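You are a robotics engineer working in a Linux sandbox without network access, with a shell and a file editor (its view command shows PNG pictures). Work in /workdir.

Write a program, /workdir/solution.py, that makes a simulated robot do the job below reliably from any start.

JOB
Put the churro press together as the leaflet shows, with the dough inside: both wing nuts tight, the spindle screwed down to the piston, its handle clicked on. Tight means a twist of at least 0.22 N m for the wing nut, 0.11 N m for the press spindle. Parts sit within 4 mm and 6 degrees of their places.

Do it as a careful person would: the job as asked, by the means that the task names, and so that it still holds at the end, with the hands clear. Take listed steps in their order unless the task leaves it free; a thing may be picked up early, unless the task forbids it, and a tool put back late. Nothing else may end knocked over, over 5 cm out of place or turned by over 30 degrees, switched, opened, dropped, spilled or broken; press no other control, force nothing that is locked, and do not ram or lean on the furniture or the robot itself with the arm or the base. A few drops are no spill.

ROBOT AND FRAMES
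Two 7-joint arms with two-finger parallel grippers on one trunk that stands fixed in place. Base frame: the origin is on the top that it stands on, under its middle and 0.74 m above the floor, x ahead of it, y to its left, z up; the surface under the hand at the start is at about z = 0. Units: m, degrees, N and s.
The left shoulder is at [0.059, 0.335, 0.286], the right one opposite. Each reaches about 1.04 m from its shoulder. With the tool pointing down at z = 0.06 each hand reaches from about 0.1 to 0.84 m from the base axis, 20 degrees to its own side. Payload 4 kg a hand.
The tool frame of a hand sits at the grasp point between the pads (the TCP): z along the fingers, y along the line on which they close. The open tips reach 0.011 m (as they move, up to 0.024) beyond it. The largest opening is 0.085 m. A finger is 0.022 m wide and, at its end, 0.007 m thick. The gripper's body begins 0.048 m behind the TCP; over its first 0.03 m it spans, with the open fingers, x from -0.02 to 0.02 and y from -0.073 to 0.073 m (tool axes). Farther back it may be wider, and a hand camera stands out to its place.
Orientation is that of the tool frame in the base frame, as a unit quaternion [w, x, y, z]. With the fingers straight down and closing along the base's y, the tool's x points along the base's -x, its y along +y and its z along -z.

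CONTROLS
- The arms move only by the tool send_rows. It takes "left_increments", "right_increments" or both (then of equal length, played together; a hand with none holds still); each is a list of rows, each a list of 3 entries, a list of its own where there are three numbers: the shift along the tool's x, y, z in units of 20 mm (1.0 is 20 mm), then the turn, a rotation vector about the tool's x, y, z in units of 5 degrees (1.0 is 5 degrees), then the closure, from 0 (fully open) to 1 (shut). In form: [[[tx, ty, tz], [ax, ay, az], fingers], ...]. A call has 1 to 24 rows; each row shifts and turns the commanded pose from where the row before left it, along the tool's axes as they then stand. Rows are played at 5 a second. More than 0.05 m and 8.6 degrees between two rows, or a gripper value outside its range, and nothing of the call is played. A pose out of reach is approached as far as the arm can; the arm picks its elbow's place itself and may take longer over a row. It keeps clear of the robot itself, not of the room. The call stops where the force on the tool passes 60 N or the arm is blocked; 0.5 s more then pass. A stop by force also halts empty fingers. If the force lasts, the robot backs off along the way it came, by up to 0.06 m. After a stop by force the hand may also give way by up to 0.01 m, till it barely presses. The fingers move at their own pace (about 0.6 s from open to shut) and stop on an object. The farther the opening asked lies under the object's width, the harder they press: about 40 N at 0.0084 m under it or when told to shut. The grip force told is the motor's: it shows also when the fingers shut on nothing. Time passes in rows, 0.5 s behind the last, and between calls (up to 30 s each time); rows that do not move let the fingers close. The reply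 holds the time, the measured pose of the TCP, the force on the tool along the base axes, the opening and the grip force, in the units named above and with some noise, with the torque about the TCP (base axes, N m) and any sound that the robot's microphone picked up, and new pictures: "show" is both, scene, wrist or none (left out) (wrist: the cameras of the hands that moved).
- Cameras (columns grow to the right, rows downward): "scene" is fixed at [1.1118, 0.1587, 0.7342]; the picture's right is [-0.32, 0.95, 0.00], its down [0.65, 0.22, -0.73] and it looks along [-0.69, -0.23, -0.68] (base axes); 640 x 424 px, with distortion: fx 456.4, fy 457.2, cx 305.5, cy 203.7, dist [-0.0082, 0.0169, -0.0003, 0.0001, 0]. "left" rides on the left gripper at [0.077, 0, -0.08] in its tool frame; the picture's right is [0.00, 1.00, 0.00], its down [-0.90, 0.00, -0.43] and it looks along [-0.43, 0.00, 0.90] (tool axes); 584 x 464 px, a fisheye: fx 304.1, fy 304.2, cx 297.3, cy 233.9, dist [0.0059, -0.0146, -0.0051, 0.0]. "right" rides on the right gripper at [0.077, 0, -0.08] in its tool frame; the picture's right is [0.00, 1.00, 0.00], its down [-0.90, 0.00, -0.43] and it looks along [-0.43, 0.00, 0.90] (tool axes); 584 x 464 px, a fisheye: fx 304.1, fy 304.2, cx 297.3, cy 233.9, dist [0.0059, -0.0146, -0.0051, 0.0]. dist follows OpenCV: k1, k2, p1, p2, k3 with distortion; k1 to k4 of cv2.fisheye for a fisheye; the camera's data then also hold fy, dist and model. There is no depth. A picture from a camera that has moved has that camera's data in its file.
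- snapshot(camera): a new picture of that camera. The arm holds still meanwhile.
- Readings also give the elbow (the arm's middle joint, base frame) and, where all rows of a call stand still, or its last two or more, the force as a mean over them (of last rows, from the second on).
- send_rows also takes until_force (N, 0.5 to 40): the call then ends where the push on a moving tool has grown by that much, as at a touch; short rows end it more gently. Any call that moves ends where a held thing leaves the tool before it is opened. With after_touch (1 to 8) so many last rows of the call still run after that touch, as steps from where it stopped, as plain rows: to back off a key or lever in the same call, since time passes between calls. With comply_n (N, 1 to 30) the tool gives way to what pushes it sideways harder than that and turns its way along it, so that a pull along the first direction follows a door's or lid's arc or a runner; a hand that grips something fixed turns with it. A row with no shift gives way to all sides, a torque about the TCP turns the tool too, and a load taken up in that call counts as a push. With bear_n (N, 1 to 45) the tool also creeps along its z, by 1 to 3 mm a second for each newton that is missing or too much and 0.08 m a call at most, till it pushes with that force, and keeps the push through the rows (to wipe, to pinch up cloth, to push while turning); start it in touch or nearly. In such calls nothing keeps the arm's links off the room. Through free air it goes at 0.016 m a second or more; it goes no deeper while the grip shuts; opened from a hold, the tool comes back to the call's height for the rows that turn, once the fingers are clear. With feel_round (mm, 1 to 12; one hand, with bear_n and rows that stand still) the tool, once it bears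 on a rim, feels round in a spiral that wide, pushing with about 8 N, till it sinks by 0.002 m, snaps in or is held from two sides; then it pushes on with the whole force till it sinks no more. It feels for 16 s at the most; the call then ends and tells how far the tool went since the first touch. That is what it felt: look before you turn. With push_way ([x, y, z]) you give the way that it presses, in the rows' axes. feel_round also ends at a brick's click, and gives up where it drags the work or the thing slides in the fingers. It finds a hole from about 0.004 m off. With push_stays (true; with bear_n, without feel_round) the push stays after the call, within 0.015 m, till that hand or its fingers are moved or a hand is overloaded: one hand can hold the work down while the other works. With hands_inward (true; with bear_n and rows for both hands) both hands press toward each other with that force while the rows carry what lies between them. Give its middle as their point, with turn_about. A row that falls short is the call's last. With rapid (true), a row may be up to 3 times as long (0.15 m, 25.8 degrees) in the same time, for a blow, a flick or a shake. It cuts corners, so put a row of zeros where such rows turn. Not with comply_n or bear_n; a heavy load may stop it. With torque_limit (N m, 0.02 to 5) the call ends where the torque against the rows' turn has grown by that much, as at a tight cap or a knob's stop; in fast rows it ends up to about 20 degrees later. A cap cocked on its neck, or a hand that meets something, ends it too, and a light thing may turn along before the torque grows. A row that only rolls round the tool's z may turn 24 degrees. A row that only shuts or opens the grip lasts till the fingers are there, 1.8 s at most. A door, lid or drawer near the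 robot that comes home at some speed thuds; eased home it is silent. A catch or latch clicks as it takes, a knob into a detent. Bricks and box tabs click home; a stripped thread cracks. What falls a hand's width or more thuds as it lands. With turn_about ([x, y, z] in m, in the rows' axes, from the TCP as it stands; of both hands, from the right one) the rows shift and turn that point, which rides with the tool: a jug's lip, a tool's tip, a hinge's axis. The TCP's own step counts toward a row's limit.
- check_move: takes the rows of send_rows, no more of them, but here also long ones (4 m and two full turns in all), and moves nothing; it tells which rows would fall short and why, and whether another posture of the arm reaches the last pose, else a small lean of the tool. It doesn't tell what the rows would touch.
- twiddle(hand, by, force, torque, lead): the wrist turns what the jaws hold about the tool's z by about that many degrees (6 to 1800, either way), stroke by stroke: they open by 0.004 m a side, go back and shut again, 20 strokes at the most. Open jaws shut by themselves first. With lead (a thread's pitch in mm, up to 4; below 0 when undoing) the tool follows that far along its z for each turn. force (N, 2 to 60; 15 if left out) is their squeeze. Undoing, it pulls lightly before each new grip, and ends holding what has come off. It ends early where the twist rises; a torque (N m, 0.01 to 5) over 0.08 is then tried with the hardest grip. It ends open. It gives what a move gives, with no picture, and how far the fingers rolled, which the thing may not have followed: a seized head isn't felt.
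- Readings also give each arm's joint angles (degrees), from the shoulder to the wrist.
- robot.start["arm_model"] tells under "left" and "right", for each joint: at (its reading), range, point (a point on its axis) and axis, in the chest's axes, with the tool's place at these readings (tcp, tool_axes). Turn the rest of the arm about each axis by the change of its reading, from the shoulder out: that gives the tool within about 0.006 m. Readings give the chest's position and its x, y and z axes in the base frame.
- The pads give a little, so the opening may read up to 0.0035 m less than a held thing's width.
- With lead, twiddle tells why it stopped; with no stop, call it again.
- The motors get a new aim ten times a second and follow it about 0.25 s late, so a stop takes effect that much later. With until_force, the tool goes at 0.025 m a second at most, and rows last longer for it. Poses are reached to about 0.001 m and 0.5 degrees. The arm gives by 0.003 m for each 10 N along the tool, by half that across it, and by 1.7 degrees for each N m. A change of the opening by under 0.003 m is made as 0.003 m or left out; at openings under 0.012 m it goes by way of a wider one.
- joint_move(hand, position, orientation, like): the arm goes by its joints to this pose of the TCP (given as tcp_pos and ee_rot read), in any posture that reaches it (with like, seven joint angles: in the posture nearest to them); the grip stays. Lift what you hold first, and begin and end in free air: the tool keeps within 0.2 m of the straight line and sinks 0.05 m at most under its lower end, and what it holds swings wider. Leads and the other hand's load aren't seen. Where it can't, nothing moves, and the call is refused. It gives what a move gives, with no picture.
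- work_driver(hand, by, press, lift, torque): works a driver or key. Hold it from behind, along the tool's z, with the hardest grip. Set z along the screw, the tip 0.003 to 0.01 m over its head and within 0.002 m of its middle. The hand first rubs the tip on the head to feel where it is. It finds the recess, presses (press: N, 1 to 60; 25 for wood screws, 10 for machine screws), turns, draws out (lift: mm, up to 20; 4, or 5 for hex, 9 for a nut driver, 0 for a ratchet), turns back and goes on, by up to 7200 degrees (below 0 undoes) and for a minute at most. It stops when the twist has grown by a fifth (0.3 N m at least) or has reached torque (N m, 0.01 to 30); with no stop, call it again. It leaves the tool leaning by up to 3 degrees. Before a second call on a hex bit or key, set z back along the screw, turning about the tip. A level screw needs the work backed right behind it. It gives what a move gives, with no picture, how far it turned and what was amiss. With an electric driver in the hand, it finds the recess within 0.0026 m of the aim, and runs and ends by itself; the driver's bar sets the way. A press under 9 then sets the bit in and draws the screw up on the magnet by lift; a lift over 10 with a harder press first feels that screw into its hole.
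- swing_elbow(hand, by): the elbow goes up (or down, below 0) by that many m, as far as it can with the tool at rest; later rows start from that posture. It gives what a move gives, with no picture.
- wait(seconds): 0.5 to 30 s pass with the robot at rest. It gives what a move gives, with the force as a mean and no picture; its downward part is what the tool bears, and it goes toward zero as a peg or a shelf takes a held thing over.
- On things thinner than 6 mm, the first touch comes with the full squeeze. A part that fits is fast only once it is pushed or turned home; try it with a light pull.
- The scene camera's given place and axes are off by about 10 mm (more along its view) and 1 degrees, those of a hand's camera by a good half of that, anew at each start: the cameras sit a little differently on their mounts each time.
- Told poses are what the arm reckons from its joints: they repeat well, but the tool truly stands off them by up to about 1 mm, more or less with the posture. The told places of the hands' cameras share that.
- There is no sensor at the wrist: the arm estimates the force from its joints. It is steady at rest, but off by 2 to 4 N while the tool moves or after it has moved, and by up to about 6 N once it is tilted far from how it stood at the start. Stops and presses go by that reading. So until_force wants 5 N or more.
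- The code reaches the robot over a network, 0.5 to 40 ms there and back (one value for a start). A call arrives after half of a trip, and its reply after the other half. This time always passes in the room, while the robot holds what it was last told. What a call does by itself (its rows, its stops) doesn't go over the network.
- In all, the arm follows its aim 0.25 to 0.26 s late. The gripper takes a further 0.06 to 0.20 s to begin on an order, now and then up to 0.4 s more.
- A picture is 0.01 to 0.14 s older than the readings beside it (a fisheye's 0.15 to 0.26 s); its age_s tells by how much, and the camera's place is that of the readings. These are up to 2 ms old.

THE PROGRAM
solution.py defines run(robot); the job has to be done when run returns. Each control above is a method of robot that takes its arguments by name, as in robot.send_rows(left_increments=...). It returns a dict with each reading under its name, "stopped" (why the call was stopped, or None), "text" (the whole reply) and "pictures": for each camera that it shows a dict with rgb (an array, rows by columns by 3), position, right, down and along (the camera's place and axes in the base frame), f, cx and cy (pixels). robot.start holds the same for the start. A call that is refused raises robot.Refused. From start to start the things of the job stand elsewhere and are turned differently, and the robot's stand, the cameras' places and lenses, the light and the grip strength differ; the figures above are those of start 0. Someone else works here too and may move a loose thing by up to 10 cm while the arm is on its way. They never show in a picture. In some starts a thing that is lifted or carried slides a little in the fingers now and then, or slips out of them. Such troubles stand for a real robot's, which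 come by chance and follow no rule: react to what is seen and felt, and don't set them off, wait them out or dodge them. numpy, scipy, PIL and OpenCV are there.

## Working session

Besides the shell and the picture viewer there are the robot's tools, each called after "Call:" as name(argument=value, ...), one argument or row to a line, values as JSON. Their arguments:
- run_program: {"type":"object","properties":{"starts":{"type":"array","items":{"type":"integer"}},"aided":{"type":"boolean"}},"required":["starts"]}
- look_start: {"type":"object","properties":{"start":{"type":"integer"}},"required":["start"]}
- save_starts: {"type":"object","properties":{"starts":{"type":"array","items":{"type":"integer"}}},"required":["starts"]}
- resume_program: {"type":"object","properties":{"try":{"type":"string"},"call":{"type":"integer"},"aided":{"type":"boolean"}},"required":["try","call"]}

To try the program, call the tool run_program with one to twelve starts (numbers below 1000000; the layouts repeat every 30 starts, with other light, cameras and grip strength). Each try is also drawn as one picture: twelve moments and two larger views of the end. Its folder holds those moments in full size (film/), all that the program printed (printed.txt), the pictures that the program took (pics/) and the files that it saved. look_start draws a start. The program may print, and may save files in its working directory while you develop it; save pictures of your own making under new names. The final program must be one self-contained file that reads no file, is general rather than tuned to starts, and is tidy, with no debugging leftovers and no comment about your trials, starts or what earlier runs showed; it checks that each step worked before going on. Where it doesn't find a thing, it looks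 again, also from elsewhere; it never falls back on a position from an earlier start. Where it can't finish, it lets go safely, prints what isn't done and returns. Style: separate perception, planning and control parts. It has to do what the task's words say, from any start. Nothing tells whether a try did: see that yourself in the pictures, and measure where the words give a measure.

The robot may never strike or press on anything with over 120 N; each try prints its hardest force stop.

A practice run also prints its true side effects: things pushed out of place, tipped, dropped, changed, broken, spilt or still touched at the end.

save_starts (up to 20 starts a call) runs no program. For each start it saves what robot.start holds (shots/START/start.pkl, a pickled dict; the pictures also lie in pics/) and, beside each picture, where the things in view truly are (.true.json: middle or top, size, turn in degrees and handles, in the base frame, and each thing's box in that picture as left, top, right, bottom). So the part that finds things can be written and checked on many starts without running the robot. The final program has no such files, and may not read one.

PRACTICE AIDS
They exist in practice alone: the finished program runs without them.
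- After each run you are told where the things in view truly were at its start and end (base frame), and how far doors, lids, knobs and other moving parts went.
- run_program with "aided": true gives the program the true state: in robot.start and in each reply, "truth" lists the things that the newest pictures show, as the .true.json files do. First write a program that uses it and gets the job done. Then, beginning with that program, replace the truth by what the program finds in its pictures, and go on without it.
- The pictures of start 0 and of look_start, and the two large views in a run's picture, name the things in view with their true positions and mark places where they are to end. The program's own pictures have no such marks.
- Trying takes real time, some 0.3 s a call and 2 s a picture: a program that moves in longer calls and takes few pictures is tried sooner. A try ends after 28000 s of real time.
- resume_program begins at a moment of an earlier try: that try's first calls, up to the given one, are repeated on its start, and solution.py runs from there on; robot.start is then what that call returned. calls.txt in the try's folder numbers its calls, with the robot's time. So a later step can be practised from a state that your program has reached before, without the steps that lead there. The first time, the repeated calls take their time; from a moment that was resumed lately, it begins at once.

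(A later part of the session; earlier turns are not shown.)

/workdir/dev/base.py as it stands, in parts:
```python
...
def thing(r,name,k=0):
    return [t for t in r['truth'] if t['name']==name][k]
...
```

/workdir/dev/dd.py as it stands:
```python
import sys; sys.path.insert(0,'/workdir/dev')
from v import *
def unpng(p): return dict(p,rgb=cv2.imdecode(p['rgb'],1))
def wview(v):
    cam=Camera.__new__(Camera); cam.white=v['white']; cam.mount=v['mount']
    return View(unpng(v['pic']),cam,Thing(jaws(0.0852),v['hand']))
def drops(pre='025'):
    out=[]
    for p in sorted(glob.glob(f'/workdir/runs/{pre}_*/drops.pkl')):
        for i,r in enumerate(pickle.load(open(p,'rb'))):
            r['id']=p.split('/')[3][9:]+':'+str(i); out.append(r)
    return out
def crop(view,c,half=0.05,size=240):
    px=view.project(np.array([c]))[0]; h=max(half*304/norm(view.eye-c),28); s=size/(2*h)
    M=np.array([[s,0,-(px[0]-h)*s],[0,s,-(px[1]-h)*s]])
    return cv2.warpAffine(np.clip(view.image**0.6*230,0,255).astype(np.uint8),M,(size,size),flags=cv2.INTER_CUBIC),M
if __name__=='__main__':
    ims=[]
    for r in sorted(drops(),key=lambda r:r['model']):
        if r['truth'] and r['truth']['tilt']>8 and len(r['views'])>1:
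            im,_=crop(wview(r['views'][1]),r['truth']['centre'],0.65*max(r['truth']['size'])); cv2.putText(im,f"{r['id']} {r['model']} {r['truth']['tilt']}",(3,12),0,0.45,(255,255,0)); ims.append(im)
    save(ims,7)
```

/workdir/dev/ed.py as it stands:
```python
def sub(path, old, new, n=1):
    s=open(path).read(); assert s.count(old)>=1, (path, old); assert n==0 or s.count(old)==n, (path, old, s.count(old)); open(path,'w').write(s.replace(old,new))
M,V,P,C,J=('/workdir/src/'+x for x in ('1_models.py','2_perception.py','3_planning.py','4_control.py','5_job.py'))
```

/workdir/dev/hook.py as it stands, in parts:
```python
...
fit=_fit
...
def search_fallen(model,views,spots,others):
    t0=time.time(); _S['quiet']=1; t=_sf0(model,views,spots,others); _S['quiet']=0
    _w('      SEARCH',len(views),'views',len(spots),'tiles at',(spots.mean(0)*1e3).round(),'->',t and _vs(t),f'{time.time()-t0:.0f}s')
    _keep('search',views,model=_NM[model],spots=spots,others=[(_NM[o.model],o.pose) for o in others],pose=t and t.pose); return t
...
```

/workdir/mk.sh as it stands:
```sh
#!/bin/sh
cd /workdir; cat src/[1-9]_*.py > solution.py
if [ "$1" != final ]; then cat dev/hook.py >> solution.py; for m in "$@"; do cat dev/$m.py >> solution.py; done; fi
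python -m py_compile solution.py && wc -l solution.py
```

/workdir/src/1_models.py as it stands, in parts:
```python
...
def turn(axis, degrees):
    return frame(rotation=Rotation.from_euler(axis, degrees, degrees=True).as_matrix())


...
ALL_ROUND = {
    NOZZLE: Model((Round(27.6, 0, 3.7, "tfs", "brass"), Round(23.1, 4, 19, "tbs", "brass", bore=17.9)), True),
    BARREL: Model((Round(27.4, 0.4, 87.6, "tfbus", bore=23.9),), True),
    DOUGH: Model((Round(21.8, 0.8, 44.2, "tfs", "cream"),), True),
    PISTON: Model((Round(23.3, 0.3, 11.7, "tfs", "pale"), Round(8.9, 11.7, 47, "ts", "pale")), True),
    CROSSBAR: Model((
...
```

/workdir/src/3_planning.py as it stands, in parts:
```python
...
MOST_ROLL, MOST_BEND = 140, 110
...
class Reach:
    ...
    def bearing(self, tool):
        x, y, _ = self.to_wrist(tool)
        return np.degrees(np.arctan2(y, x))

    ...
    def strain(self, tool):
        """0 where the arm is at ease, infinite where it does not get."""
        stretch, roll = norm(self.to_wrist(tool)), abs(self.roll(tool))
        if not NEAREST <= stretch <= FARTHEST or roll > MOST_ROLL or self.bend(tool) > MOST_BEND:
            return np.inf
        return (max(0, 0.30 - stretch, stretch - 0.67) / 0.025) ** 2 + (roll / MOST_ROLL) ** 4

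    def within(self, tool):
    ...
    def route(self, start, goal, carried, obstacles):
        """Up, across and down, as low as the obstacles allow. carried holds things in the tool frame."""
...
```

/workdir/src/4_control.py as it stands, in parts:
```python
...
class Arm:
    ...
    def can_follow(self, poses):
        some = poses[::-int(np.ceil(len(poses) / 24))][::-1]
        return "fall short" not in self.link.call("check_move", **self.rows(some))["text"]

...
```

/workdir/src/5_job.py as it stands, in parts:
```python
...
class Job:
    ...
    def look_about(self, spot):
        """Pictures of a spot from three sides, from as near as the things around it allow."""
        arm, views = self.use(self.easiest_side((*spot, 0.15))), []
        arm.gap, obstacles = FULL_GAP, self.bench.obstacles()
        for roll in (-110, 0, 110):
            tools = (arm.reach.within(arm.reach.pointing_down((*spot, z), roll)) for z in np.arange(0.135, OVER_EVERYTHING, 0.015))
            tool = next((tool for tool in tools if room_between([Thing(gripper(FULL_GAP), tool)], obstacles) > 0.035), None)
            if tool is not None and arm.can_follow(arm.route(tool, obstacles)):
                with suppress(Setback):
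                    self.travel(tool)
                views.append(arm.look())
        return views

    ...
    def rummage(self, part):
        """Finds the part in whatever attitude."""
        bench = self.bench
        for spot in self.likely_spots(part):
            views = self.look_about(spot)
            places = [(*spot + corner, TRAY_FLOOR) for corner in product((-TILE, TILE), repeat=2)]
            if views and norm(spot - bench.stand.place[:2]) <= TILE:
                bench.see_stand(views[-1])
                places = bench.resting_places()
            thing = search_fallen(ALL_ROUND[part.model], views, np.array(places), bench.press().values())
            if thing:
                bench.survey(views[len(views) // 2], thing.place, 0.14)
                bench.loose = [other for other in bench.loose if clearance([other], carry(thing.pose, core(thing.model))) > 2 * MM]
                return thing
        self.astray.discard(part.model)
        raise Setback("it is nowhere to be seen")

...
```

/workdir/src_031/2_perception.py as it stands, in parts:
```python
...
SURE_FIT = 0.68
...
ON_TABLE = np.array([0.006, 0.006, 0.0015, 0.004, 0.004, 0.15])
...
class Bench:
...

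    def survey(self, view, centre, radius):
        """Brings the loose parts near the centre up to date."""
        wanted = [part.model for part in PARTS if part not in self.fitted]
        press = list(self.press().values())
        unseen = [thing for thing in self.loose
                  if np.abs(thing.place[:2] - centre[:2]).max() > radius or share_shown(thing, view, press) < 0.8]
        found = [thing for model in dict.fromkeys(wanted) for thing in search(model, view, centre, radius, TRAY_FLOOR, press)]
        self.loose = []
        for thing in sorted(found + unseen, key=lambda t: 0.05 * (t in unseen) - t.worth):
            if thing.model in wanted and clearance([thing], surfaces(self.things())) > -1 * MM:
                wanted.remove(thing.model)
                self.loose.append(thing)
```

```bash
cd /workdir; cp -r src src_033; cd dev; python - <<'EOF'
from ed import *
sub(J, '''        for roll in (-110, 0, 110):
            tools =''', '''        for roll in (-110, 0, 110, -55, 55):
            tools =''')
sub(J, '''            if tool is not None and arm.can_follow(arm.route(tool, obstacles)):
                with suppress''', '''            if len(views) < 3 and tool is not None and arm.can_follow(arm.route(tool, obstacles)):
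                with suppress''')
sub(J, '''            thing = search_fallen(ALL_ROUND[part.model], views, np.array(places), bench.press().values())
''', '''            thing = search_fallen(ALL_ROUND[part.model], views, np.array(places), bench.still_there(views, but=part.model))
''')
sub(V, '''    def survey(self, view, centre, radius):''', '''    def still_there(self, views, but):
        """The press and those loose parts, but for one kind, that these views show where they were."""
        press = list(self.press().values())
        return press + [thing for thing in self.loose if thing.model is not but
                        and any(fit(thing, view, press, ON_TABLE / 3).worth > SURE_FIT for view in views)]

    def survey(self, view, centre, radius):''')
sub(P, '''        return (max(0, 0.30 - stretch, stretch - 0.67) / 0.025) ** 2 + (roll / MOST_ROLL) ** 4
''', '''        sideways = np.degrees(np.arcsin(abs((turn("z", -self.bearing(tool)) @ tool)[1, 2])))
        return (max(0, 0.30 - stretch, stretch - 0.67) / 0.025) ** 2 + (roll / MOST_ROLL) ** 4 + (max(0, sideways - 25) / 8) ** 2
''')
EOF
cd ..; ./mk.sh; cat dev/hook.py; cat dev/h1.py; cat dev/rl.sh
```

```text
2196 solution.py


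# ---- development hook (not part of the final program) ----
import sys, pickle, time, traceback
_N={'churro press stand':STAND,'star nozzle':NOZZLE,'press barrel':BARREL,'churro dough plug':DOUGH,'press piston':PISTON,'press crossbar':CROSSBAR,'wing nut':NUT,'press spindle':SPINDLE,'press handle':HANDLE}
_NM={STAND:'stand',NOZZLE:'nozzle',BARREL:'barrel',DOUGH:'dough',PISTON:'piston',CROSSBAR:'crossbar',NUT:'nut',SPINDLE:'spindle',HANDLE:'handle'}
_S=dict(truth=[],n=0,fits=[],pics={},t=0)
_log=open('log.txt','w')
def _w(*a): print(*a,file=_log,flush=True)
def _where(k=3):
    fs=[f.name for f in traceback.extract_stack()[:-2] if f.name not in('<genexpr>','<listcomp>','<lambda>','_call','_fit','run','_run','<module>')]
    return '.'.join(fs[-k:])
_call0=Link.call
def _call(self,control,**a):
    r=_call0(self,control,**a); _S['n']+=1
    if r.get('truth') is not None: _S['truth']=r['truth']
    side=a.get('hand') or a.get('camera') or ('left' if 'left_increments' in a else 'right'); l=self.readings
    if side=='scene' or control=='check_move': _w(_S['n'],control,side,r['text'][:150] if control=='check_move' else ''); return r
    T=frame(l[side+'_tcp_pos'],Rotation.from_quat(np.roll(l[side+'_ee_rot'],-1)).as_matrix())
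    rows=a.get(side+'_increments'); opt=' '.join(f'{k}={v}' for k,v in a.items() if k in('until_force','bear_n','feel_round','torque_limit'))
    extra=' | '.join(x for x in r['text'].split('\n') if x.startswith('heard') or 'first touch' in x)
    if control!='snapshot':
        _w(f"{_S['n']} t{l['time_s']:.0f} {side[0].upper()} {_where()} {control if control!='send_rows' else len(rows)} {opt} p{(T[:3,3]*1e3).round(1).tolist()} y{yaw_of(T):.0f} J7 {l[side+'_joint angles'][6]:.0f} J3 {l[side+'_joint angles'][2]:.0f} e{l[side+'_elbow'][2]:.2f} F{l[side+'_contact_force']} T{l[side+'_torque'][2]} g{l[side+'_finger_gap']*1e3:.1f}/{l[side+'_grasp_force']}",(r['stopped'] or '')[:110],extra)
    else: _w(_S['n'],'snapshot',side,_where(2))
    return r
Link.call=_call
_fit0=fit
def _fit(thing,view,others,slack):
    if _S.get('quiet'): return _fit0(thing,view,others,slack)
    out=_fit0(thing,view,others,slack); w=_where(2); m=thing.model
    tr=[t for t in _S['truth'] if _N.get(t['name']) is m]; e=''; tp=None
    if tr:
        c=carry(out.pose,(0,0,m.height/2)); t=min(tr,key=lambda t:norm(c-t['centre'])); tp=t
        e=f"err{((c[:2]-t['centre'][:2])*1e3).round(1).tolist()} z{out.place[2]*1e3-t['foot_top_z'][0]*1e3:.1f} yaw{wrap(2*(heading(out.pose)-t['yaw']))/2 if not m.is_round else 0:.1f} ttilt{t['tilt']}"
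    if 'search' not in w or out.worth>0.5:
        d=inv(thing.pose)@out.pose
        _w(f"      fit {w} {_NM[m]} q{out.worth:.2f} at{(out.place*1e3).round(1).tolist()} h{heading(out.pose):.1f} tilt{slant(out.pose):.1f} moved{(d[:3,3]*1e3).round(1).tolist()} {e}")
    key=id(view.picture['rgb'])
    if key not in _S['pics']: _S['pics'][key]=(_S['n'],view.picture)
    _S['fits'].append(dict(n=_S['pics'][key][0],where=w,model=_NM[m],guess=thing.pose,pose=out.pose,worth=out.worth,slack=slack,mount=view.camera.mount.copy(),white=view.camera.white,
        hand=view.hand and view.hand.pose,gap=view.hand and 2*view.hand.model.shapes[3].low[1],others=[(_NM[o.model],o.pose) for o in others],truth=tp))
    return out
fit=_fit
_cal0=calibrate
def calibrate(camera,sightings,bench):
    s,q=_cal0(camera,sightings,bench); m=camera.mount
    _w('      CAL',(s.place*1e3).round(1),round(heading(s.pose),1),'q%.2f'%q,(m[:3,3]*1e3).round(1),(Rotation.from_matrix(m[:3,:3]).as_rotvec()*1e3).round(1)); return s,q
_choose0=Job.choose
def _choose(self,found):
    p=_choose0(self,found)
    _w(f'      PLAN {p.side} cost {p.cost:.1f} of {len(found)} best {min(x.cost for x in found):.1f} tilt {180-slant(p.tool):.0f} yaw {yaw_of(p.tool):.0f} at {(p.tool[:3,3]*1e3).round()}', f'way {p.way_round}' if isinstance(p,Plan) else f'w{p.grip.width} over {p.taking is not None and round(slant(inv(p.grip.hold)@p.taking))} set {p.setting is not None and (round(180-slant(p.setting)),round(slant(p.setting@inv(p.grip.hold))))}'); return p
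Job.choose=_choose
for _m,_a in ALL_ROUND.items(): _NM[_a]=_NM[_m]
def _vs(thing):
    m=[k for k,a in ALL_ROUND.items() if thing.model in(k,a)][0]; c=carry(thing.pose,middle_of(ALL_ROUND[m])); tr=[t for t in _S['truth'] if _N.get(t['name']) is m]
    s=f"{_NM[m]} q{thing.worth:.2f} at {(c*1e3).round()} tilt {slant(thing.pose):.0f}"
    if tr: t=min(tr,key=lambda t:norm(c-t['centre'])); s+=f" TRUE tilt {t['tilt']} err {((c-t['centre'])*1e3).round(1)}"
    return s
def _keep(kind,views,**k):
    _S.setdefault('kept',[]).append(dict(kind=kind,n=_S['n'],truth=_S['truth'],views=[dict(pic=dict(v.picture,rgb=cv2.imencode('.png',v.picture['rgb'])[1]),hand=v.hand and v.hand.pose,gap=v.hand and 2*v.hand.model.shapes[3].low[1],mount=v.camera.mount.copy(),white=v.camera.white) for v in views],**k))
    pickle.dump(_S['kept'],open('kept.pkl','wb'))
_sf0=search_fallen
def search_fallen(model,views,spots,others):
    t0=time.time(); _S['quiet']=1; t=_sf0(model,views,spots,others); _S['quiet']=0
    _w('      SEARCH',len(views),'views',len(spots),'tiles at',(spots.mean(0)*1e3).round(),'->',t and _vs(t),f'{time.time()-t0:.0f}s')
    _keep('search',views,model=_NM[model],spots=spots,others=[(_NM[o.model],o.pose) for o in others],pose=t and t.pose); return t
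_fp0=fit_pinched
def fit_pinched(thing,tool,views,others):
    _S['quiet']=1; t=_fp0(thing,tool,views,others); _S['quiet']=0; d=apart(t.pose,thing.pose)
    _w('      PINCHED',_vs(t),f'moved {d[0]*1e3:.1f} {d[1]:.0f}'); _keep('pinched',views,model=_NM[thing.model],guess=thing.pose,tool=tool,giver_gap=2*others[0].model.shapes[3].low[1],pose=t.pose); return t
_ls0=Job.likely_spots
def _ls(self,part):
    r=_ls0(self,part); _w('      SPOTS',[(x*1e3).round().astype(int).tolist() for x in r[:7]],'leaflet',[((l.place[:2]*1e3).round(),round(heading(l.pose))) for l in self.bench.leaflet],[(t['name'][-8:],t['centre'],t.get('yaw') if t['name']=='leaflet' else t['tilt']) for t in _S['truth'] if t['name']=='leaflet' or _N.get(t['name']) is part.model]); return r
Job.likely_spots=_ls
_print=print
def print(*a,**k):
    if 'file' in k: return _print(*a,**k)
    _print(*a); _print('>>>>',*a,file=_log,flush=True)
_run0=run
def run(robot):
    t0=time.time()
    try: _run0(robot)
    except BaseException:
        _w(traceback.format_exc()); _print(traceback.format_exc()[-900:])
    pics={n:dict(p,rgb=cv2.imencode('.png',p['rgb'])[1]) for n,p in _S['pics'].values()}
    pickle.dump(dict(fits=_S['fits'],pics=pics),open('fits.pkl','wb')); _w('real',round(time.time()-t0))
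import sys; sys.path.insert(0,'/workdir/dev')
from dd import *
S=[]
for run in sorted(glob.glob('/workdir/runs/03*/kept.pkl')):
  for r in pickle.load(open(run,'rb')):
    if r['kind']=='search' and r['model']=='handle' and r['pose'] is not None:
        t=[t for t in r['truth'] if t['name']=='press handle'][0]; S.append((run[14:25],[wview(v) for v in r['views']],r['pose'],t))
D=[r for r in drops() if r['truth'] and len(r['views'])==3]; F=pickle.load(open('m1.pkl','rb'))
for k,r in enumerate(D):
    if r['model']=='handle' and F.get(k) is not None: S.append((r['id'],[wview(v) for v in r['views']],F[k],r['truth']))
def mk(w=8,h=6,r=3,x0=13,x1=54.5,hub=11.8,top=19.8,bore=5):
    lev=[]
    for yaw in (0,180):
        lev+=[Laid(Round(r,x0+1,x1-1,'s'),turn('z',yaw)@shift(0,y*(w-r)*MM,(10+z*(h-r))*MM)@turn('y',90)) for y in(-1,1) for z in(-1,1)]
        s=1 if yaw==0 else -1
        lev+=[Block((s*x0,s*x1),(-w,w),(10-h+r,10+h-r),'','black'),Block((s*x0,s*x1),(r-w,w-r),(10-h,10+h))]
        lev+=[Laid(Block((r/2-h,h-r/2),(r/2-w,w-r/2),(x1-1,x1),'t'),turn('z',yaw)@shift(z=10*MM)@turn('y',90))]
    return Model((Round(hub,0.2,top-2,'ftus','black',bore=bore),Round(hub-1,top-2,top,'t'),*lev))
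def quarter(m,pose,views):
    out=[]
    for q in (0,90,180,270):
        p=pose@shift(z=.01)@turn('x',q)@shift(z=-.01); sc,t=polish(m,p,views,()); out.append((sc,t))
    return out
if __name__=='__main__':
    for name,m in (('old',ALL_ROUND[HANDLE]),('new',mk())):
        for id,views,pose,t in S:
            print(name,id,t['tilt'],' | '.join(f'{slant(x.pose):3.0f} q{x.worth:.2f} {sc*1e3:4.0f}' for sc,x in sorted(quarter(m,pose,views),key=lambda e:-e[0])),flush=True)
#!/bin/sh
# the recovery lines of runs
for r in "$@"; do echo "== $r"; grep -E "DROP|SPOTS|SEARCH|PINCHED|PLAN.* w[0-9]|>>>>|Traceback|Error|real |fall short|blocked|hand_over.*(grip|lower)|retrieve.*(grip|lower|see_load)|fit .*retrieve" $r/log.txt | sed -E 's/^ +//; s/J7 .* F/F/; s/np.float64//g' | cut -c1-${W:-210}; done
```

Call:
run_program(
  starts=[60,61,62,63,64,65,66,67,68,69,70,71],
)

```text
start 60: the program ran to its end; ended at 729 s after 440 calls; force stops 0; side effects: none; picture: runs/034_start60/film.png
truly, at the start (base frame, m): churro press stand middle [0.552, -0.056, 0.103], turned 131.0 degrees; star nozzle middle [0.375, -0.191, 0.014], turned 45.0 degrees; press barrel middle [0.187, -0.166, 0.048], turned 45.0 degrees; churro dough plug middle [0.293, -0.272, 0.027], turned 45.0 degrees; press piston middle [0.269, -0.085, 0.028], turned 45.0 degrees; press crossbar middle [0.629, 0.156, 0.011], turned 45.0 degrees; wing nut middle [0.665, 0.071, 0.014], turned 45.0 degrees; wing nut middle [0.735, 0.141, 0.014], turned 45.0 degrees; press spindle middle [0.633, 0.286, 0.04], turned 45.0 degrees; press handle middle [0.559, 0.205, 0.014], turned 45.0 degrees; leaflet middle [0.237, 0.209, 0.133], turned 46.0 degrees; churro press tray middle [0.279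, -0.18, 0.006], turned 45.0 degrees; churro press tray middle [0.64, 0.18, 0.013], turned 45.0 degrees
truly, at the end (base frame, m): churro press stand middle [0.552, -0.056, 0.103], turned 131.0 degrees; press barrel middle [0.553, -0.056, 0.111], turned 57.0 degrees; press piston middle [0.554, -0.056, 0.152], turned 71.0 degrees; press crossbar middle [0.553, -0.056, 0.185], turned -49.0 degrees; wing nut middle [0.588, -0.098, 0.202], turned -58.0 degrees; wing nut middle [0.516, -0.014, 0.202], turned -51.0 degrees; press spindle middle [0.553, -0.056, 0.212], turned 71.0 degrees; press handle middle [0.553, -0.056, 0.246], turned -49.0 degrees
nozzle: done
barrel: done
dough: done
piston: done
crossbar: done
first wing nut: done
second wing nut: done
spindle: done
handle: done

start 61: the program ran to its end; ended at 729 s after 454 calls; force stops 0; side effects: none; picture: runs/034_start61/film.png
truly, at the start (base frame, m): churro press stand middle [0.512, -0.048, 0.103], turned -52.0 degrees; star nozzle middle [0.375, -0.191, 0.014], turned 45.0 degrees; press barrel middle [0.187, -0.166, 0.048], turned 45.0 degrees; churro dough plug middle [0.293, -0.272, 0.027], turned 45.0 degrees; press piston middle [0.269, -0.085, 0.028], turned 45.0 degrees; press crossbar middle [0.631, 0.157, 0.011], turned 42.0 degrees; wing nut middle [0.661, 0.07, 0.014], turned 42.0 degrees; wing nut middle [0.736, 0.136, 0.014], turned 42.0 degrees; press spindle middle [0.642, 0.287, 0.04], turned 42.0 degrees; press handle middle [0.563, 0.211, 0.014], turned 42.0 degrees; leaflet middle [0.291, 0.269, 0.133], turned 41.0 degrees; churro press tray middle [0.279, -0.18, 0.006], turned 45.0 degrees; churro press tray middle [0.643, 0.181, 0.013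], turned 42.0 degrees
truly, at the end (base frame, m): churro press stand middle [0.511, -0.049, 0.103], turned -52.0 degrees; press barrel middle [0.511, -0.049, 0.111], turned 23.0 degrees; press piston middle [0.511, -0.049, 0.152], turned 38.0 degrees; press crossbar middle [0.511, -0.049, 0.185], turned -52.0 degrees; wing nut middle [0.545, -0.092, 0.202], turned -45.0 degrees; wing nut middle [0.478, -0.005, 0.202], turned -71.0 degrees; press spindle middle [0.511, -0.049, 0.212], turned 64.0 degrees; press handle middle [0.511, -0.049, 0.246], turned -52.0 degrees; leaflet middle [0.291, 0.269, 0.133], turned 41.0 degrees
nozzle: done
barrel: done
dough: it is not where it was
dough: done
piston: done
crossbar: done
first wing nut: done
second wing nut: done
spindle: done
handle: done

start 62: the program ran to its end; ended at 672 s after 437 calls; force stops 0; side effects: none; picture: runs/034_start62/film.png
truly, at the start (base frame, m): churro press stand middle [0.472, -0.028, 0.103], turned 45.0 degrees; star nozzle middle [0.375, -0.191, 0.014], turned 45.0 degrees; press barrel middle [0.187, -0.166, 0.048], turned 45.0 degrees; churro dough plug middle [0.293, -0.272, 0.027], turned 45.0 degrees; press piston middle [0.269, -0.085, 0.028], turned 45.0 degrees; press crossbar middle [0.613, 0.155, 0.011], turned 44.0 degrees; wing nut middle [0.646, 0.07, 0.014], turned 44.0 degrees; wing nut middle [0.718, 0.139, 0.014], turned 44.0 degrees; press spindle middle [0.619, 0.286, 0.04], turned 44.0 degrees; press handle middle [0.543, 0.206, 0.014], turned 44.0 degrees; churro press tray middle [0.624, 0.18, 0.013], turned 44.0 degrees; leaflet middle [0.223, 0.207, 0.133], turned 40.0 degrees; churro press tray middle [0.279, -0.18,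 0.006], turned 45.0 degrees
truly, at the end (base frame, m): churro press stand middle [0.472, -0.027, 0.103], turned 46.0 degrees; press barrel middle [0.472, -0.027, 0.111], turned 74.0 degrees; press piston middle [0.472, -0.027, 0.152], turned 47.0 degrees; press crossbar middle [0.471, -0.027, 0.185], turned 46.0 degrees; wing nut middle [0.51, 0.013, 0.202], turned -74.0 degrees; wing nut middle [0.434, -0.067, 0.202], turned -38.0 degrees; press spindle middle [0.471, -0.027, 0.212], turned 59.0 degrees; press handle middle [0.471, -0.027, 0.246], turned 46.0 degrees
nozzle: done
barrel: done
dough: done
piston: done
crossbar: done
first wing nut: done
second wing nut: done
spindle: done
handle: done

start 63: the program ran to its end; ended at 671 s after 436 calls; force stops 0; side effects: none; picture: runs/034_start63/film.png
truly, at the start (base frame, m): churro press stand middle [0.541, 0.035, 0.103], turned 96.0 degrees; star nozzle middle [0.6, -0.17, 0.014], turned 90.0 degrees; press barrel middle [0.45, -0.285, 0.048], turned 90.0 degrees; churro dough plug middle [0.6, -0.285, 0.027], turned 90.0 degrees; press piston middle [0.45, -0.17, 0.028], turned 90.0 degrees; press crossbar middle [0.54, 0.256, 0.011], turned 88.0 degrees; wing nut middle [0.624, 0.219, 0.014], turned 88.0 degrees; wing nut middle [0.627, 0.319, 0.014], turned 88.0 degrees; press spindle middle [0.453, 0.354, 0.04], turned 88.0 degrees; press handle middle [0.455, 0.244, 0.014], turned 88.0 degrees; churro press tray middle [0.531, 0.281, 0.013], turned 88.0 degrees; churro press tray middle [0.525, -0.23, 0.006], turned 90.0 degrees; leaflet middle [0.226, -0.044, 0.133], turned 90.0 degrees
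truly, at the end (base frame, m): churro press stand middle [0.54, 0.035, 0.103], turned 95.0 degrees; press barrel middle [0.539, 0.035, 0.111], turned 109.0 degrees; press piston middle [0.539, 0.035, 0.152], turned 95.0 degrees; press crossbar middle [0.54, 0.034, 0.185], turned -85.0 degrees; wing nut middle [0.545, -0.02, 0.202], turned 106.0 degrees; wing nut middle [0.535, 0.09, 0.202], turned 110.0 degrees; press spindle middle [0.54, 0.034, 0.212], turned 123.0 degrees; press handle middle [0.54, 0.034, 0.246], turned 95.0 degrees; salad spinner lid middle [0.355, 0.805, 0.255], turned to -0.0 degrees (shut 0.0, open 105.0); salad spinner crank middle [0.35, 0.859, 0.306], turned to -0.0 degrees (shut 0.0, open 360.0); small glass middle [0.12, 0.75, 0.17], turned 90.0 degrees; salad spinner basket middle [0.35, 0.805, 0.169], turned to -0.0 degrees (shut 0.0, open 360.0); salad spinner middle [0.341, 0.805, 0.187], turned 90.0 degrees; measuring jug middle [0.133, 0.836, 0.195], turned 110.0 degrees
truly, parts that move: salad spinner lid turns from 0 (shut) to 105 (open) degrees: -0 at the start, -0 to -0 on the way, -0 at the end; salad spinner basket turns from 0 (shut) to 360 (open) degrees: -0 at the start, -0 to -0 on the way, -0 at the end; salad spinner crank turns from 0 (shut) to 360 (open) degrees: -0 at the start, -0 to -0 on the way, -0 at the end
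nozzle: done
barrel: done
dough: done
piston: done
crossbar: it is not where it was
crossbar: done
first wing nut: done
second wing nut: done
spindle: done
handle: done

start 64: the program ran to its end; ended at 723 s after 463 calls; force stops 0; side effects: none; picture: runs/034_start64/film.png
truly, at the start (base frame, m): churro press stand middle [0.517, -0.053, 0.103], turned 146.0 degrees; star nozzle middle [0.375, -0.191, 0.014], turned 45.0 degrees; press barrel middle [0.187, -0.166, 0.048], turned 45.0 degrees; churro dough plug middle [0.293, -0.272, 0.027], turned 45.0 degrees; press piston middle [0.269, -0.085, 0.028], turned 45.0 degrees; press crossbar middle [0.63, 0.156, 0.011], turned 41.0 degrees; wing nut middle [0.659, 0.069, 0.014], turned 41.0 degrees; wing nut middle [0.734, 0.135, 0.014], turned 41.0 degrees; press spindle middle [0.642, 0.286, 0.04], turned 41.0 degrees; press handle middle [0.563, 0.21, 0.014], turned 41.0 degrees; churro press tray middle [0.642, 0.18, 0.013], turned 41.0 degrees; leaflet middle [0.226, 0.211, 0.133], turned 46.0 degrees; churro press tray middle [0.279, -0.18, 0.006], turned 45.0 degrees
truly, at the end (base frame, m): churro press stand middle [0.518, -0.053, 0.103], turned 146.0 degrees; press barrel middle [0.519, -0.053, 0.111], turned 86.0 degrees; press piston middle [0.519, -0.053, 0.152], turned 55.0 degrees; press crossbar middle [0.518, -0.053, 0.185], turned -34.0 degrees; wing nut middle [0.563, -0.084, 0.202], turned -120.0 degrees; wing nut middle [0.472, -0.022, 0.202], turned -91.0 degrees; press spindle middle [0.518, -0.053, 0.212], turned 67.0 degrees; press handle middle [0.518, -0.053, 0.246], turned -34.0 degrees
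nozzle: done
barrel: done
dough: done
piston: done
crossbar: done
first wing nut: done
second wing nut: done
spindle: done
handle: done

start 65: the program ran to its end; ended at 911 s after 511 calls; force stops 0; side effects: none; picture: runs/034_start65/film.png
truly, at the start (base frame, m): churro press stand middle [0.46, 0.0, 0.103], turned 45.0 degrees; star nozzle middle [0.375, -0.191, 0.014], turned 45.0 degrees; press barrel middle [0.187, -0.166, 0.048], turned 45.0 degrees; churro dough plug middle [0.293, -0.272, 0.027], turned 45.0 degrees; press piston middle [0.269, -0.085, 0.028], turned 45.0 degrees; press crossbar middle [0.63, 0.17, 0.011], turned 39.0 degrees; wing nut middle [0.655, 0.081, 0.014], turned 39.0 degrees; wing nut middle [0.734, 0.144, 0.014], turned 39.0 degrees; press spindle middle [0.648, 0.299, 0.04], turned 39.0 degrees; press handle middle [0.565, 0.227, 0.014], turned 39.0 degrees; leaflet middle [0.254, 0.25, 0.133], turned 51.0 degrees; churro press tray middle [0.643, 0.193, 0.013], turned 39.0 degrees; churro press tray middle [0.279, -0.18, 0.006], turned 45.0 degrees
truly, at the end (base frame, m): churro press stand middle [0.459, 0.001, 0.103], turned 45.0 degrees; press barrel middle [0.46, 0.001, 0.111], turned 71.0 degrees; press piston middle [0.46, 0.001, 0.152], turned -44.0 degrees; press crossbar middle [0.458, 0.002, 0.185], turned -135.0 degrees; wing nut middle [0.498, 0.04, 0.202], turned -68.0 degrees; wing nut middle [0.421, -0.038, 0.202], turned -11.0 degrees; press spindle middle [0.458, 0.002, 0.212], turned 39.0 degrees; press handle middle [0.458, 0.002, 0.246], turned 46.0 degrees; leaflet middle [0.254, 0.25, 0.133], turned 51.0 degrees
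truly, parts that move: salad spinner basket turns from 0 (shut) to 360 (open) degrees: -0 at the start, -0 to -0 on the way, -0 at the end
nozzle: done
barrel: done
dough: it slipped out of the fingers
dough: done
piston: done
crossbar: it slipped out of the fingers
crossbar: done
first wing nut: done
second wing nut: done
spindle: done
handle: done

start 66: the program ran to its end; ended at 634 s after 409 calls; force stops 0; side effects: none; picture: runs/034_start66/film.png
truly, at the start (base frame, m): churro press stand middle [0.47, -0.002, 0.103], turned 49.0 degrees; star nozzle middle [0.375, -0.191, 0.014], turned 45.0 degrees; press barrel middle [0.187, -0.166, 0.048], turned 45.0 degrees; churro dough plug middle [0.293, -0.272, 0.027], turned 45.0 degrees; press piston middle [0.269, -0.085, 0.028], turned 45.0 degrees; press crossbar middle [0.629, 0.155, 0.011], turned 45.0 degrees; wing nut middle [0.665, 0.071, 0.014], turned 45.0 degrees; wing nut middle [0.735, 0.141, 0.014], turned 45.0 degrees; press spindle middle [0.633, 0.286, 0.04], turned 45.0 degrees; press handle middle [0.559, 0.205, 0.014], turned 45.0 degrees; churro press tray middle [0.279, -0.18, 0.006], turned 45.0 degrees; leaflet middle [0.277, 0.261, 0.133], turned 46.0 degrees; churro press tray middle [0.64, 0.18, 0.013], turned 45.0 degrees
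truly, at the end (base frame, m): churro press stand middle [0.469, -0.002, 0.103], turned 48.0 degrees; press barrel middle [0.469, -0.001, 0.111], turned 122.0 degrees; press piston middle [0.469, -0.001, 0.152], turned 47.0 degrees; press crossbar middle [0.47, -0.002, 0.185], turned 48.0 degrees; wing nut middle [0.506, 0.039, 0.202], turned -59.0 degrees; wing nut middle [0.432, -0.042, 0.202], turned -20.0 degrees; press spindle middle [0.47, -0.002, 0.212], turned 48.0 degrees; press handle middle [0.47, -0.002, 0.246], turned 48.0 degrees; leaflet middle [0.277, 0.261, 0.133], turned 46.0 degrees
nozzle: done
barrel: done
dough: done
piston: done
crossbar: done
first wing nut: done
second wing nut: done
spindle: done
handle: done

start 67: the program ran to its end; ended at 846 s after 496 calls; force stops 0; side effects: none; picture: runs/034_start67/film.png
truly, at the start (base frame, m): churro press stand middle [0.519, -0.057, 0.103], turned 165.0 degrees; star nozzle middle [0.375, -0.191, 0.014], turned 45.0 degrees; press barrel middle [0.187, -0.166, 0.048], turned 45.0 degrees; churro dough plug middle [0.293, -0.272, 0.027], turned 45.0 degrees; press piston middle [0.269, -0.085, 0.028], turned 45.0 degrees; press crossbar middle [0.624, 0.168, 0.011], turned 44.0 degrees; wing nut middle [0.659, 0.083, 0.014], turned 44.0 degrees; wing nut middle [0.73, 0.153, 0.014], turned 44.0 degrees; press spindle middle [0.629, 0.299, 0.04], turned 44.0 degrees; press handle middle [0.554, 0.218, 0.014], turned 44.0 degrees; churro press tray middle [0.635, 0.192, 0.013], turned 44.0 degrees; leaflet middle [0.231, 0.224, 0.133], turned 40.0 degrees; churro press tray middle [0.279, -0.18, 0.006], turned 45.0 degrees
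truly, at the end (base frame, m): churro press stand middle [0.519, -0.057, 0.103], turned 165.0 degrees; press barrel middle [0.519, -0.057, 0.111], turned 56.0 degrees; press piston middle [0.518, -0.057, 0.152], turned 15.0 degrees; press crossbar middle [0.519, -0.057, 0.185], turned -15.0 degrees; wing nut middle [0.572, -0.071, 0.202], turned -92.0 degrees; wing nut middle [0.466, -0.043, 0.202], turned -41.0 degrees; press spindle middle [0.519, -0.057, 0.212], turned 59.0 degrees; press handle middle [0.519, -0.057, 0.246], turned -15.0 degrees; leaflet middle [0.231, 0.224, 0.133], turned 40.0 degrees
nozzle: it slipped out of the fingers
nozzle: it slipped out of the fingers
nozzle: done
barrel: done
dough: done
piston: done
crossbar: done
first wing nut: done
second wing nut: done
spindle: done
handle: done

start 68: the program ran to its end; ended at 693 s after 418 calls; force stops 0; side effects: none; picture: runs/034_start68/film.png
truly, at the start (base frame, m): churro press stand middle [0.464, 0.072, 0.103], turned 55.0 degrees; star nozzle middle [0.615, -0.05, 0.014], turned 135.0 degrees; press barrel middle [0.59, -0.237, 0.048], turned 135.0 degrees; churro dough plug middle [0.696, -0.131, 0.027], turned 135.0 degrees; press piston middle [0.509, -0.156, 0.028], turned 135.0 degrees; press crossbar middle [0.294, 0.234, 0.011], turned 133.0 degrees; wing nut middle [0.38, 0.265, 0.014], turned 133.0 degrees; wing nut middle [0.312, 0.339, 0.014], turned 133.0 degrees; press spindle middle [0.163, 0.243, 0.04], turned 133.0 degrees; press handle middle [0.241, 0.165, 0.014], turned 133.0 degrees; leaflet middle [0.278, -0.256, 0.133], turned 138.0 degrees; churro press tray middle [0.605, -0.145, 0.006], turned 135.0 degrees; churro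 press tray middle [0.269, 0.245, 0.013], turned 133.0 degrees
truly, at the end (base frame, m): churro press stand middle [0.464, 0.072, 0.103], turned 55.0 degrees; star nozzle middle [0.464, 0.072, 0.073], turned 129.0 degrees; press barrel middle [0.464, 0.072, 0.111], turned 159.0 degrees; churro dough plug middle [0.464, 0.074, 0.106], turned 101.0 degrees; press piston middle [0.464, 0.073, 0.152], turned 129.0 degrees; press crossbar middle [0.463, 0.072, 0.185], turned 55.0 degrees; wing nut middle [0.495, 0.117, 0.202], turned 13.0 degrees; wing nut middle [0.432, 0.028, 0.202], turned 34.0 degrees; press spindle middle [0.463, 0.072, 0.212], turned 167.0 degrees; press handle middle [0.463, 0.072, 0.246], turned 52.0 degrees; burger press plunger middle [-0.021, 0.643, 0.302], slid to -0.0 (shut 0.0, open 0.085); leaflet middle [0.278, -0.256, 0.133], turned 138.0 degrees
truly, parts that move: burger press plunger slides from 0 (shut) to 85 (open) mm: -0 at the start, -0 to -0 on the way, -0 at the end
nozzle: done
barrel: done
dough: done
piston: done
crossbar: done
first wing nut: done
second wing nut: done
spindle: done
handle: it is not where it was
handle: done

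start 69: the program ran to its end; ended at 732 s after 440 calls; force stops 0; side effects: none; picture: runs/034_start69/film.png
truly, at the start (base frame, m): churro press stand middle [0.531, -0.061, 0.103], turned 135.0 degrees; star nozzle middle [0.375, -0.191, 0.014], turned 45.0 degrees; press barrel middle [0.187, -0.166, 0.048], turned 45.0 degrees; churro dough plug middle [0.293, -0.272, 0.027], turned 45.0 degrees; press piston middle [0.269, -0.085, 0.028], turned 45.0 degrees; press crossbar middle [0.643, 0.16, 0.011], turned 37.0 degrees; wing nut middle [0.666, 0.071, 0.014], turned 37.0 degrees; wing nut middle [0.746, 0.131, 0.014], turned 37.0 degrees; press spindle middle [0.666, 0.289, 0.04], turned 37.0 degrees; press handle middle [0.58, 0.219, 0.014], turned 37.0 degrees; leaflet middle [0.243, 0.231, 0.133], turned 48.0 degrees; churro press tray middle [0.279, -0.18, 0.006], turned 45.0 degrees; churro press tray middle [0.657, 0.183, 0.013], turned 37.0 degrees
truly, at the end (base frame, m): churro press stand middle [0.532, -0.061, 0.103], turned 135.0 degrees; press barrel middle [0.533, -0.061, 0.111], turned 15.0 degrees; press piston middle [0.533, -0.061, 0.152], turned 30.0 degrees; press crossbar middle [0.533, -0.061, 0.185], turned -45.0 degrees; wing nut middle [0.57, -0.1, 0.202], turned -74.0 degrees; wing nut middle [0.493, -0.022, 0.202], turned -40.0 degrees; press spindle middle [0.533, -0.061, 0.212], turned 53.0 degrees; press handle middle [0.533, -0.061, 0.246], turned -45.0 degrees; leaflet middle [0.243, 0.231, 0.133], turned 48.0 degrees
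truly, parts that move: salad spinner basket turns from 0 (shut) to 360 (open) degrees: -0 at the start, -0 to -0 on the way, -0 at the end
nozzle: done
barrel: done
dough: done
piston: done
crossbar: done
first wing nut: done
second wing nut: done
spindle: done
handle: done

start 70: the program ran to its end; ended at 657 s after 426 calls; force stops 0; side effects: none; picture: runs/034_start70/film.png
truly, at the start (base frame, m): churro press stand middle [0.47, 0.011, 0.103], turned 45.0 degrees; star nozzle middle [0.375, -0.191, 0.014], turned 45.0 degrees; press barrel middle [0.187, -0.166, 0.048], turned 45.0 degrees; churro dough plug middle [0.293, -0.272, 0.027], turned 45.0 degrees; press piston middle [0.269, -0.085, 0.028], turned 45.0 degrees; press crossbar middle [0.655, 0.148, 0.011], turned 38.0 degrees; wing nut middle [0.679, 0.06, 0.014], turned 38.0 degrees; wing nut middle [0.758, 0.122, 0.014], turned 38.0 degrees; press spindle middle [0.674, 0.278, 0.04], turned 38.0 degrees; press handle middle [0.59, 0.206, 0.014], turned 38.0 degrees; leaflet middle [0.298, 0.294, 0.133], turned 47.0 degrees; churro press tray middle [0.279, -0.18, 0.006], turned 45.0 degrees; churro press tray middle [0.668, 0.172, 0.013], turned 38.0 degrees
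truly, at the end (base frame, m): churro press stand middle [0.471, 0.01, 0.103], turned 45.0 degrees; press barrel middle [0.472, 0.01, 0.111], turned 75.0 degrees; press piston middle [0.472, 0.01, 0.152], turned 45.0 degrees; press crossbar middle [0.471, 0.01, 0.185], turned 45.0 degrees; wing nut middle [0.509, 0.049, 0.202], turned -55.0 degrees; wing nut middle [0.432, -0.028, 0.202], turned -9.0 degrees; press spindle middle [0.471, 0.01, 0.212], turned 22.0 degrees; press handle middle [0.471, 0.01, 0.246], turned 45.0 degrees; leaflet middle [0.298, 0.294, 0.133], turned 47.0 degrees
nozzle: done
barrel: done
dough: it is not where it was
dough: done
piston: done
crossbar: done
first wing nut: done
second wing nut: done
spindle: done
handle: done

start 71: the program ran to its end; ended at 673 s after 426 calls; force stops 0; side effects: none; picture: runs/034_start71/film.png
truly, at the start (base frame, m): churro press stand middle [0.501, -0.038, 0.103], turned -31.0 degrees; star nozzle middle [0.375, -0.191, 0.014], turned 45.0 degrees; press barrel middle [0.187, -0.166, 0.048], turned 45.0 degrees; churro dough plug middle [0.293, -0.272, 0.027], turned 45.0 degrees; press piston middle [0.269, -0.085, 0.028], turned 45.0 degrees; press crossbar middle [0.629, 0.155, 0.011], turned 45.0 degrees; wing nut middle [0.665, 0.071, 0.014], turned 45.0 degrees; wing nut middle [0.735, 0.141, 0.014], turned 45.0 degrees; press spindle middle [0.633, 0.286, 0.04], turned 45.0 degrees; press handle middle [0.559, 0.205, 0.014], turned 45.0 degrees; leaflet middle [0.227, 0.208, 0.133], turned 46.0 degrees; churro press tray middle [0.279, -0.18, 0.006], turned 45.0 degrees; churro press tray middle [0.64, 0.18, 0.013], turned 45.0 degrees
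truly, at the end (base frame, m): churro press stand middle [0.501, -0.038, 0.103], turned -31.0 degrees; press barrel middle [0.502, -0.038, 0.111], turned 29.0 degrees; press piston middle [0.502, -0.038, 0.152], turned 75.0 degrees; press crossbar middle [0.5, -0.038, 0.185], turned -31.0 degrees; wing nut middle [0.548, -0.066, 0.202], turned -59.0 degrees; wing nut middle [0.454, -0.01, 0.202], turned -62.0 degrees; press spindle middle [0.5, -0.038, 0.212], turned 60.0 degrees; press handle middle [0.5, -0.038, 0.246], turned -31.0 degrees
nozzle: send_rows was refused: row 16 steps farther than a row can; nothing moved
nozzle: done
barrel: done
dough: done
piston: done
crossbar: done
first wing nut: it does not get tight
first wing nut: done
second wing nut: done
spindle: done
handle: done
```

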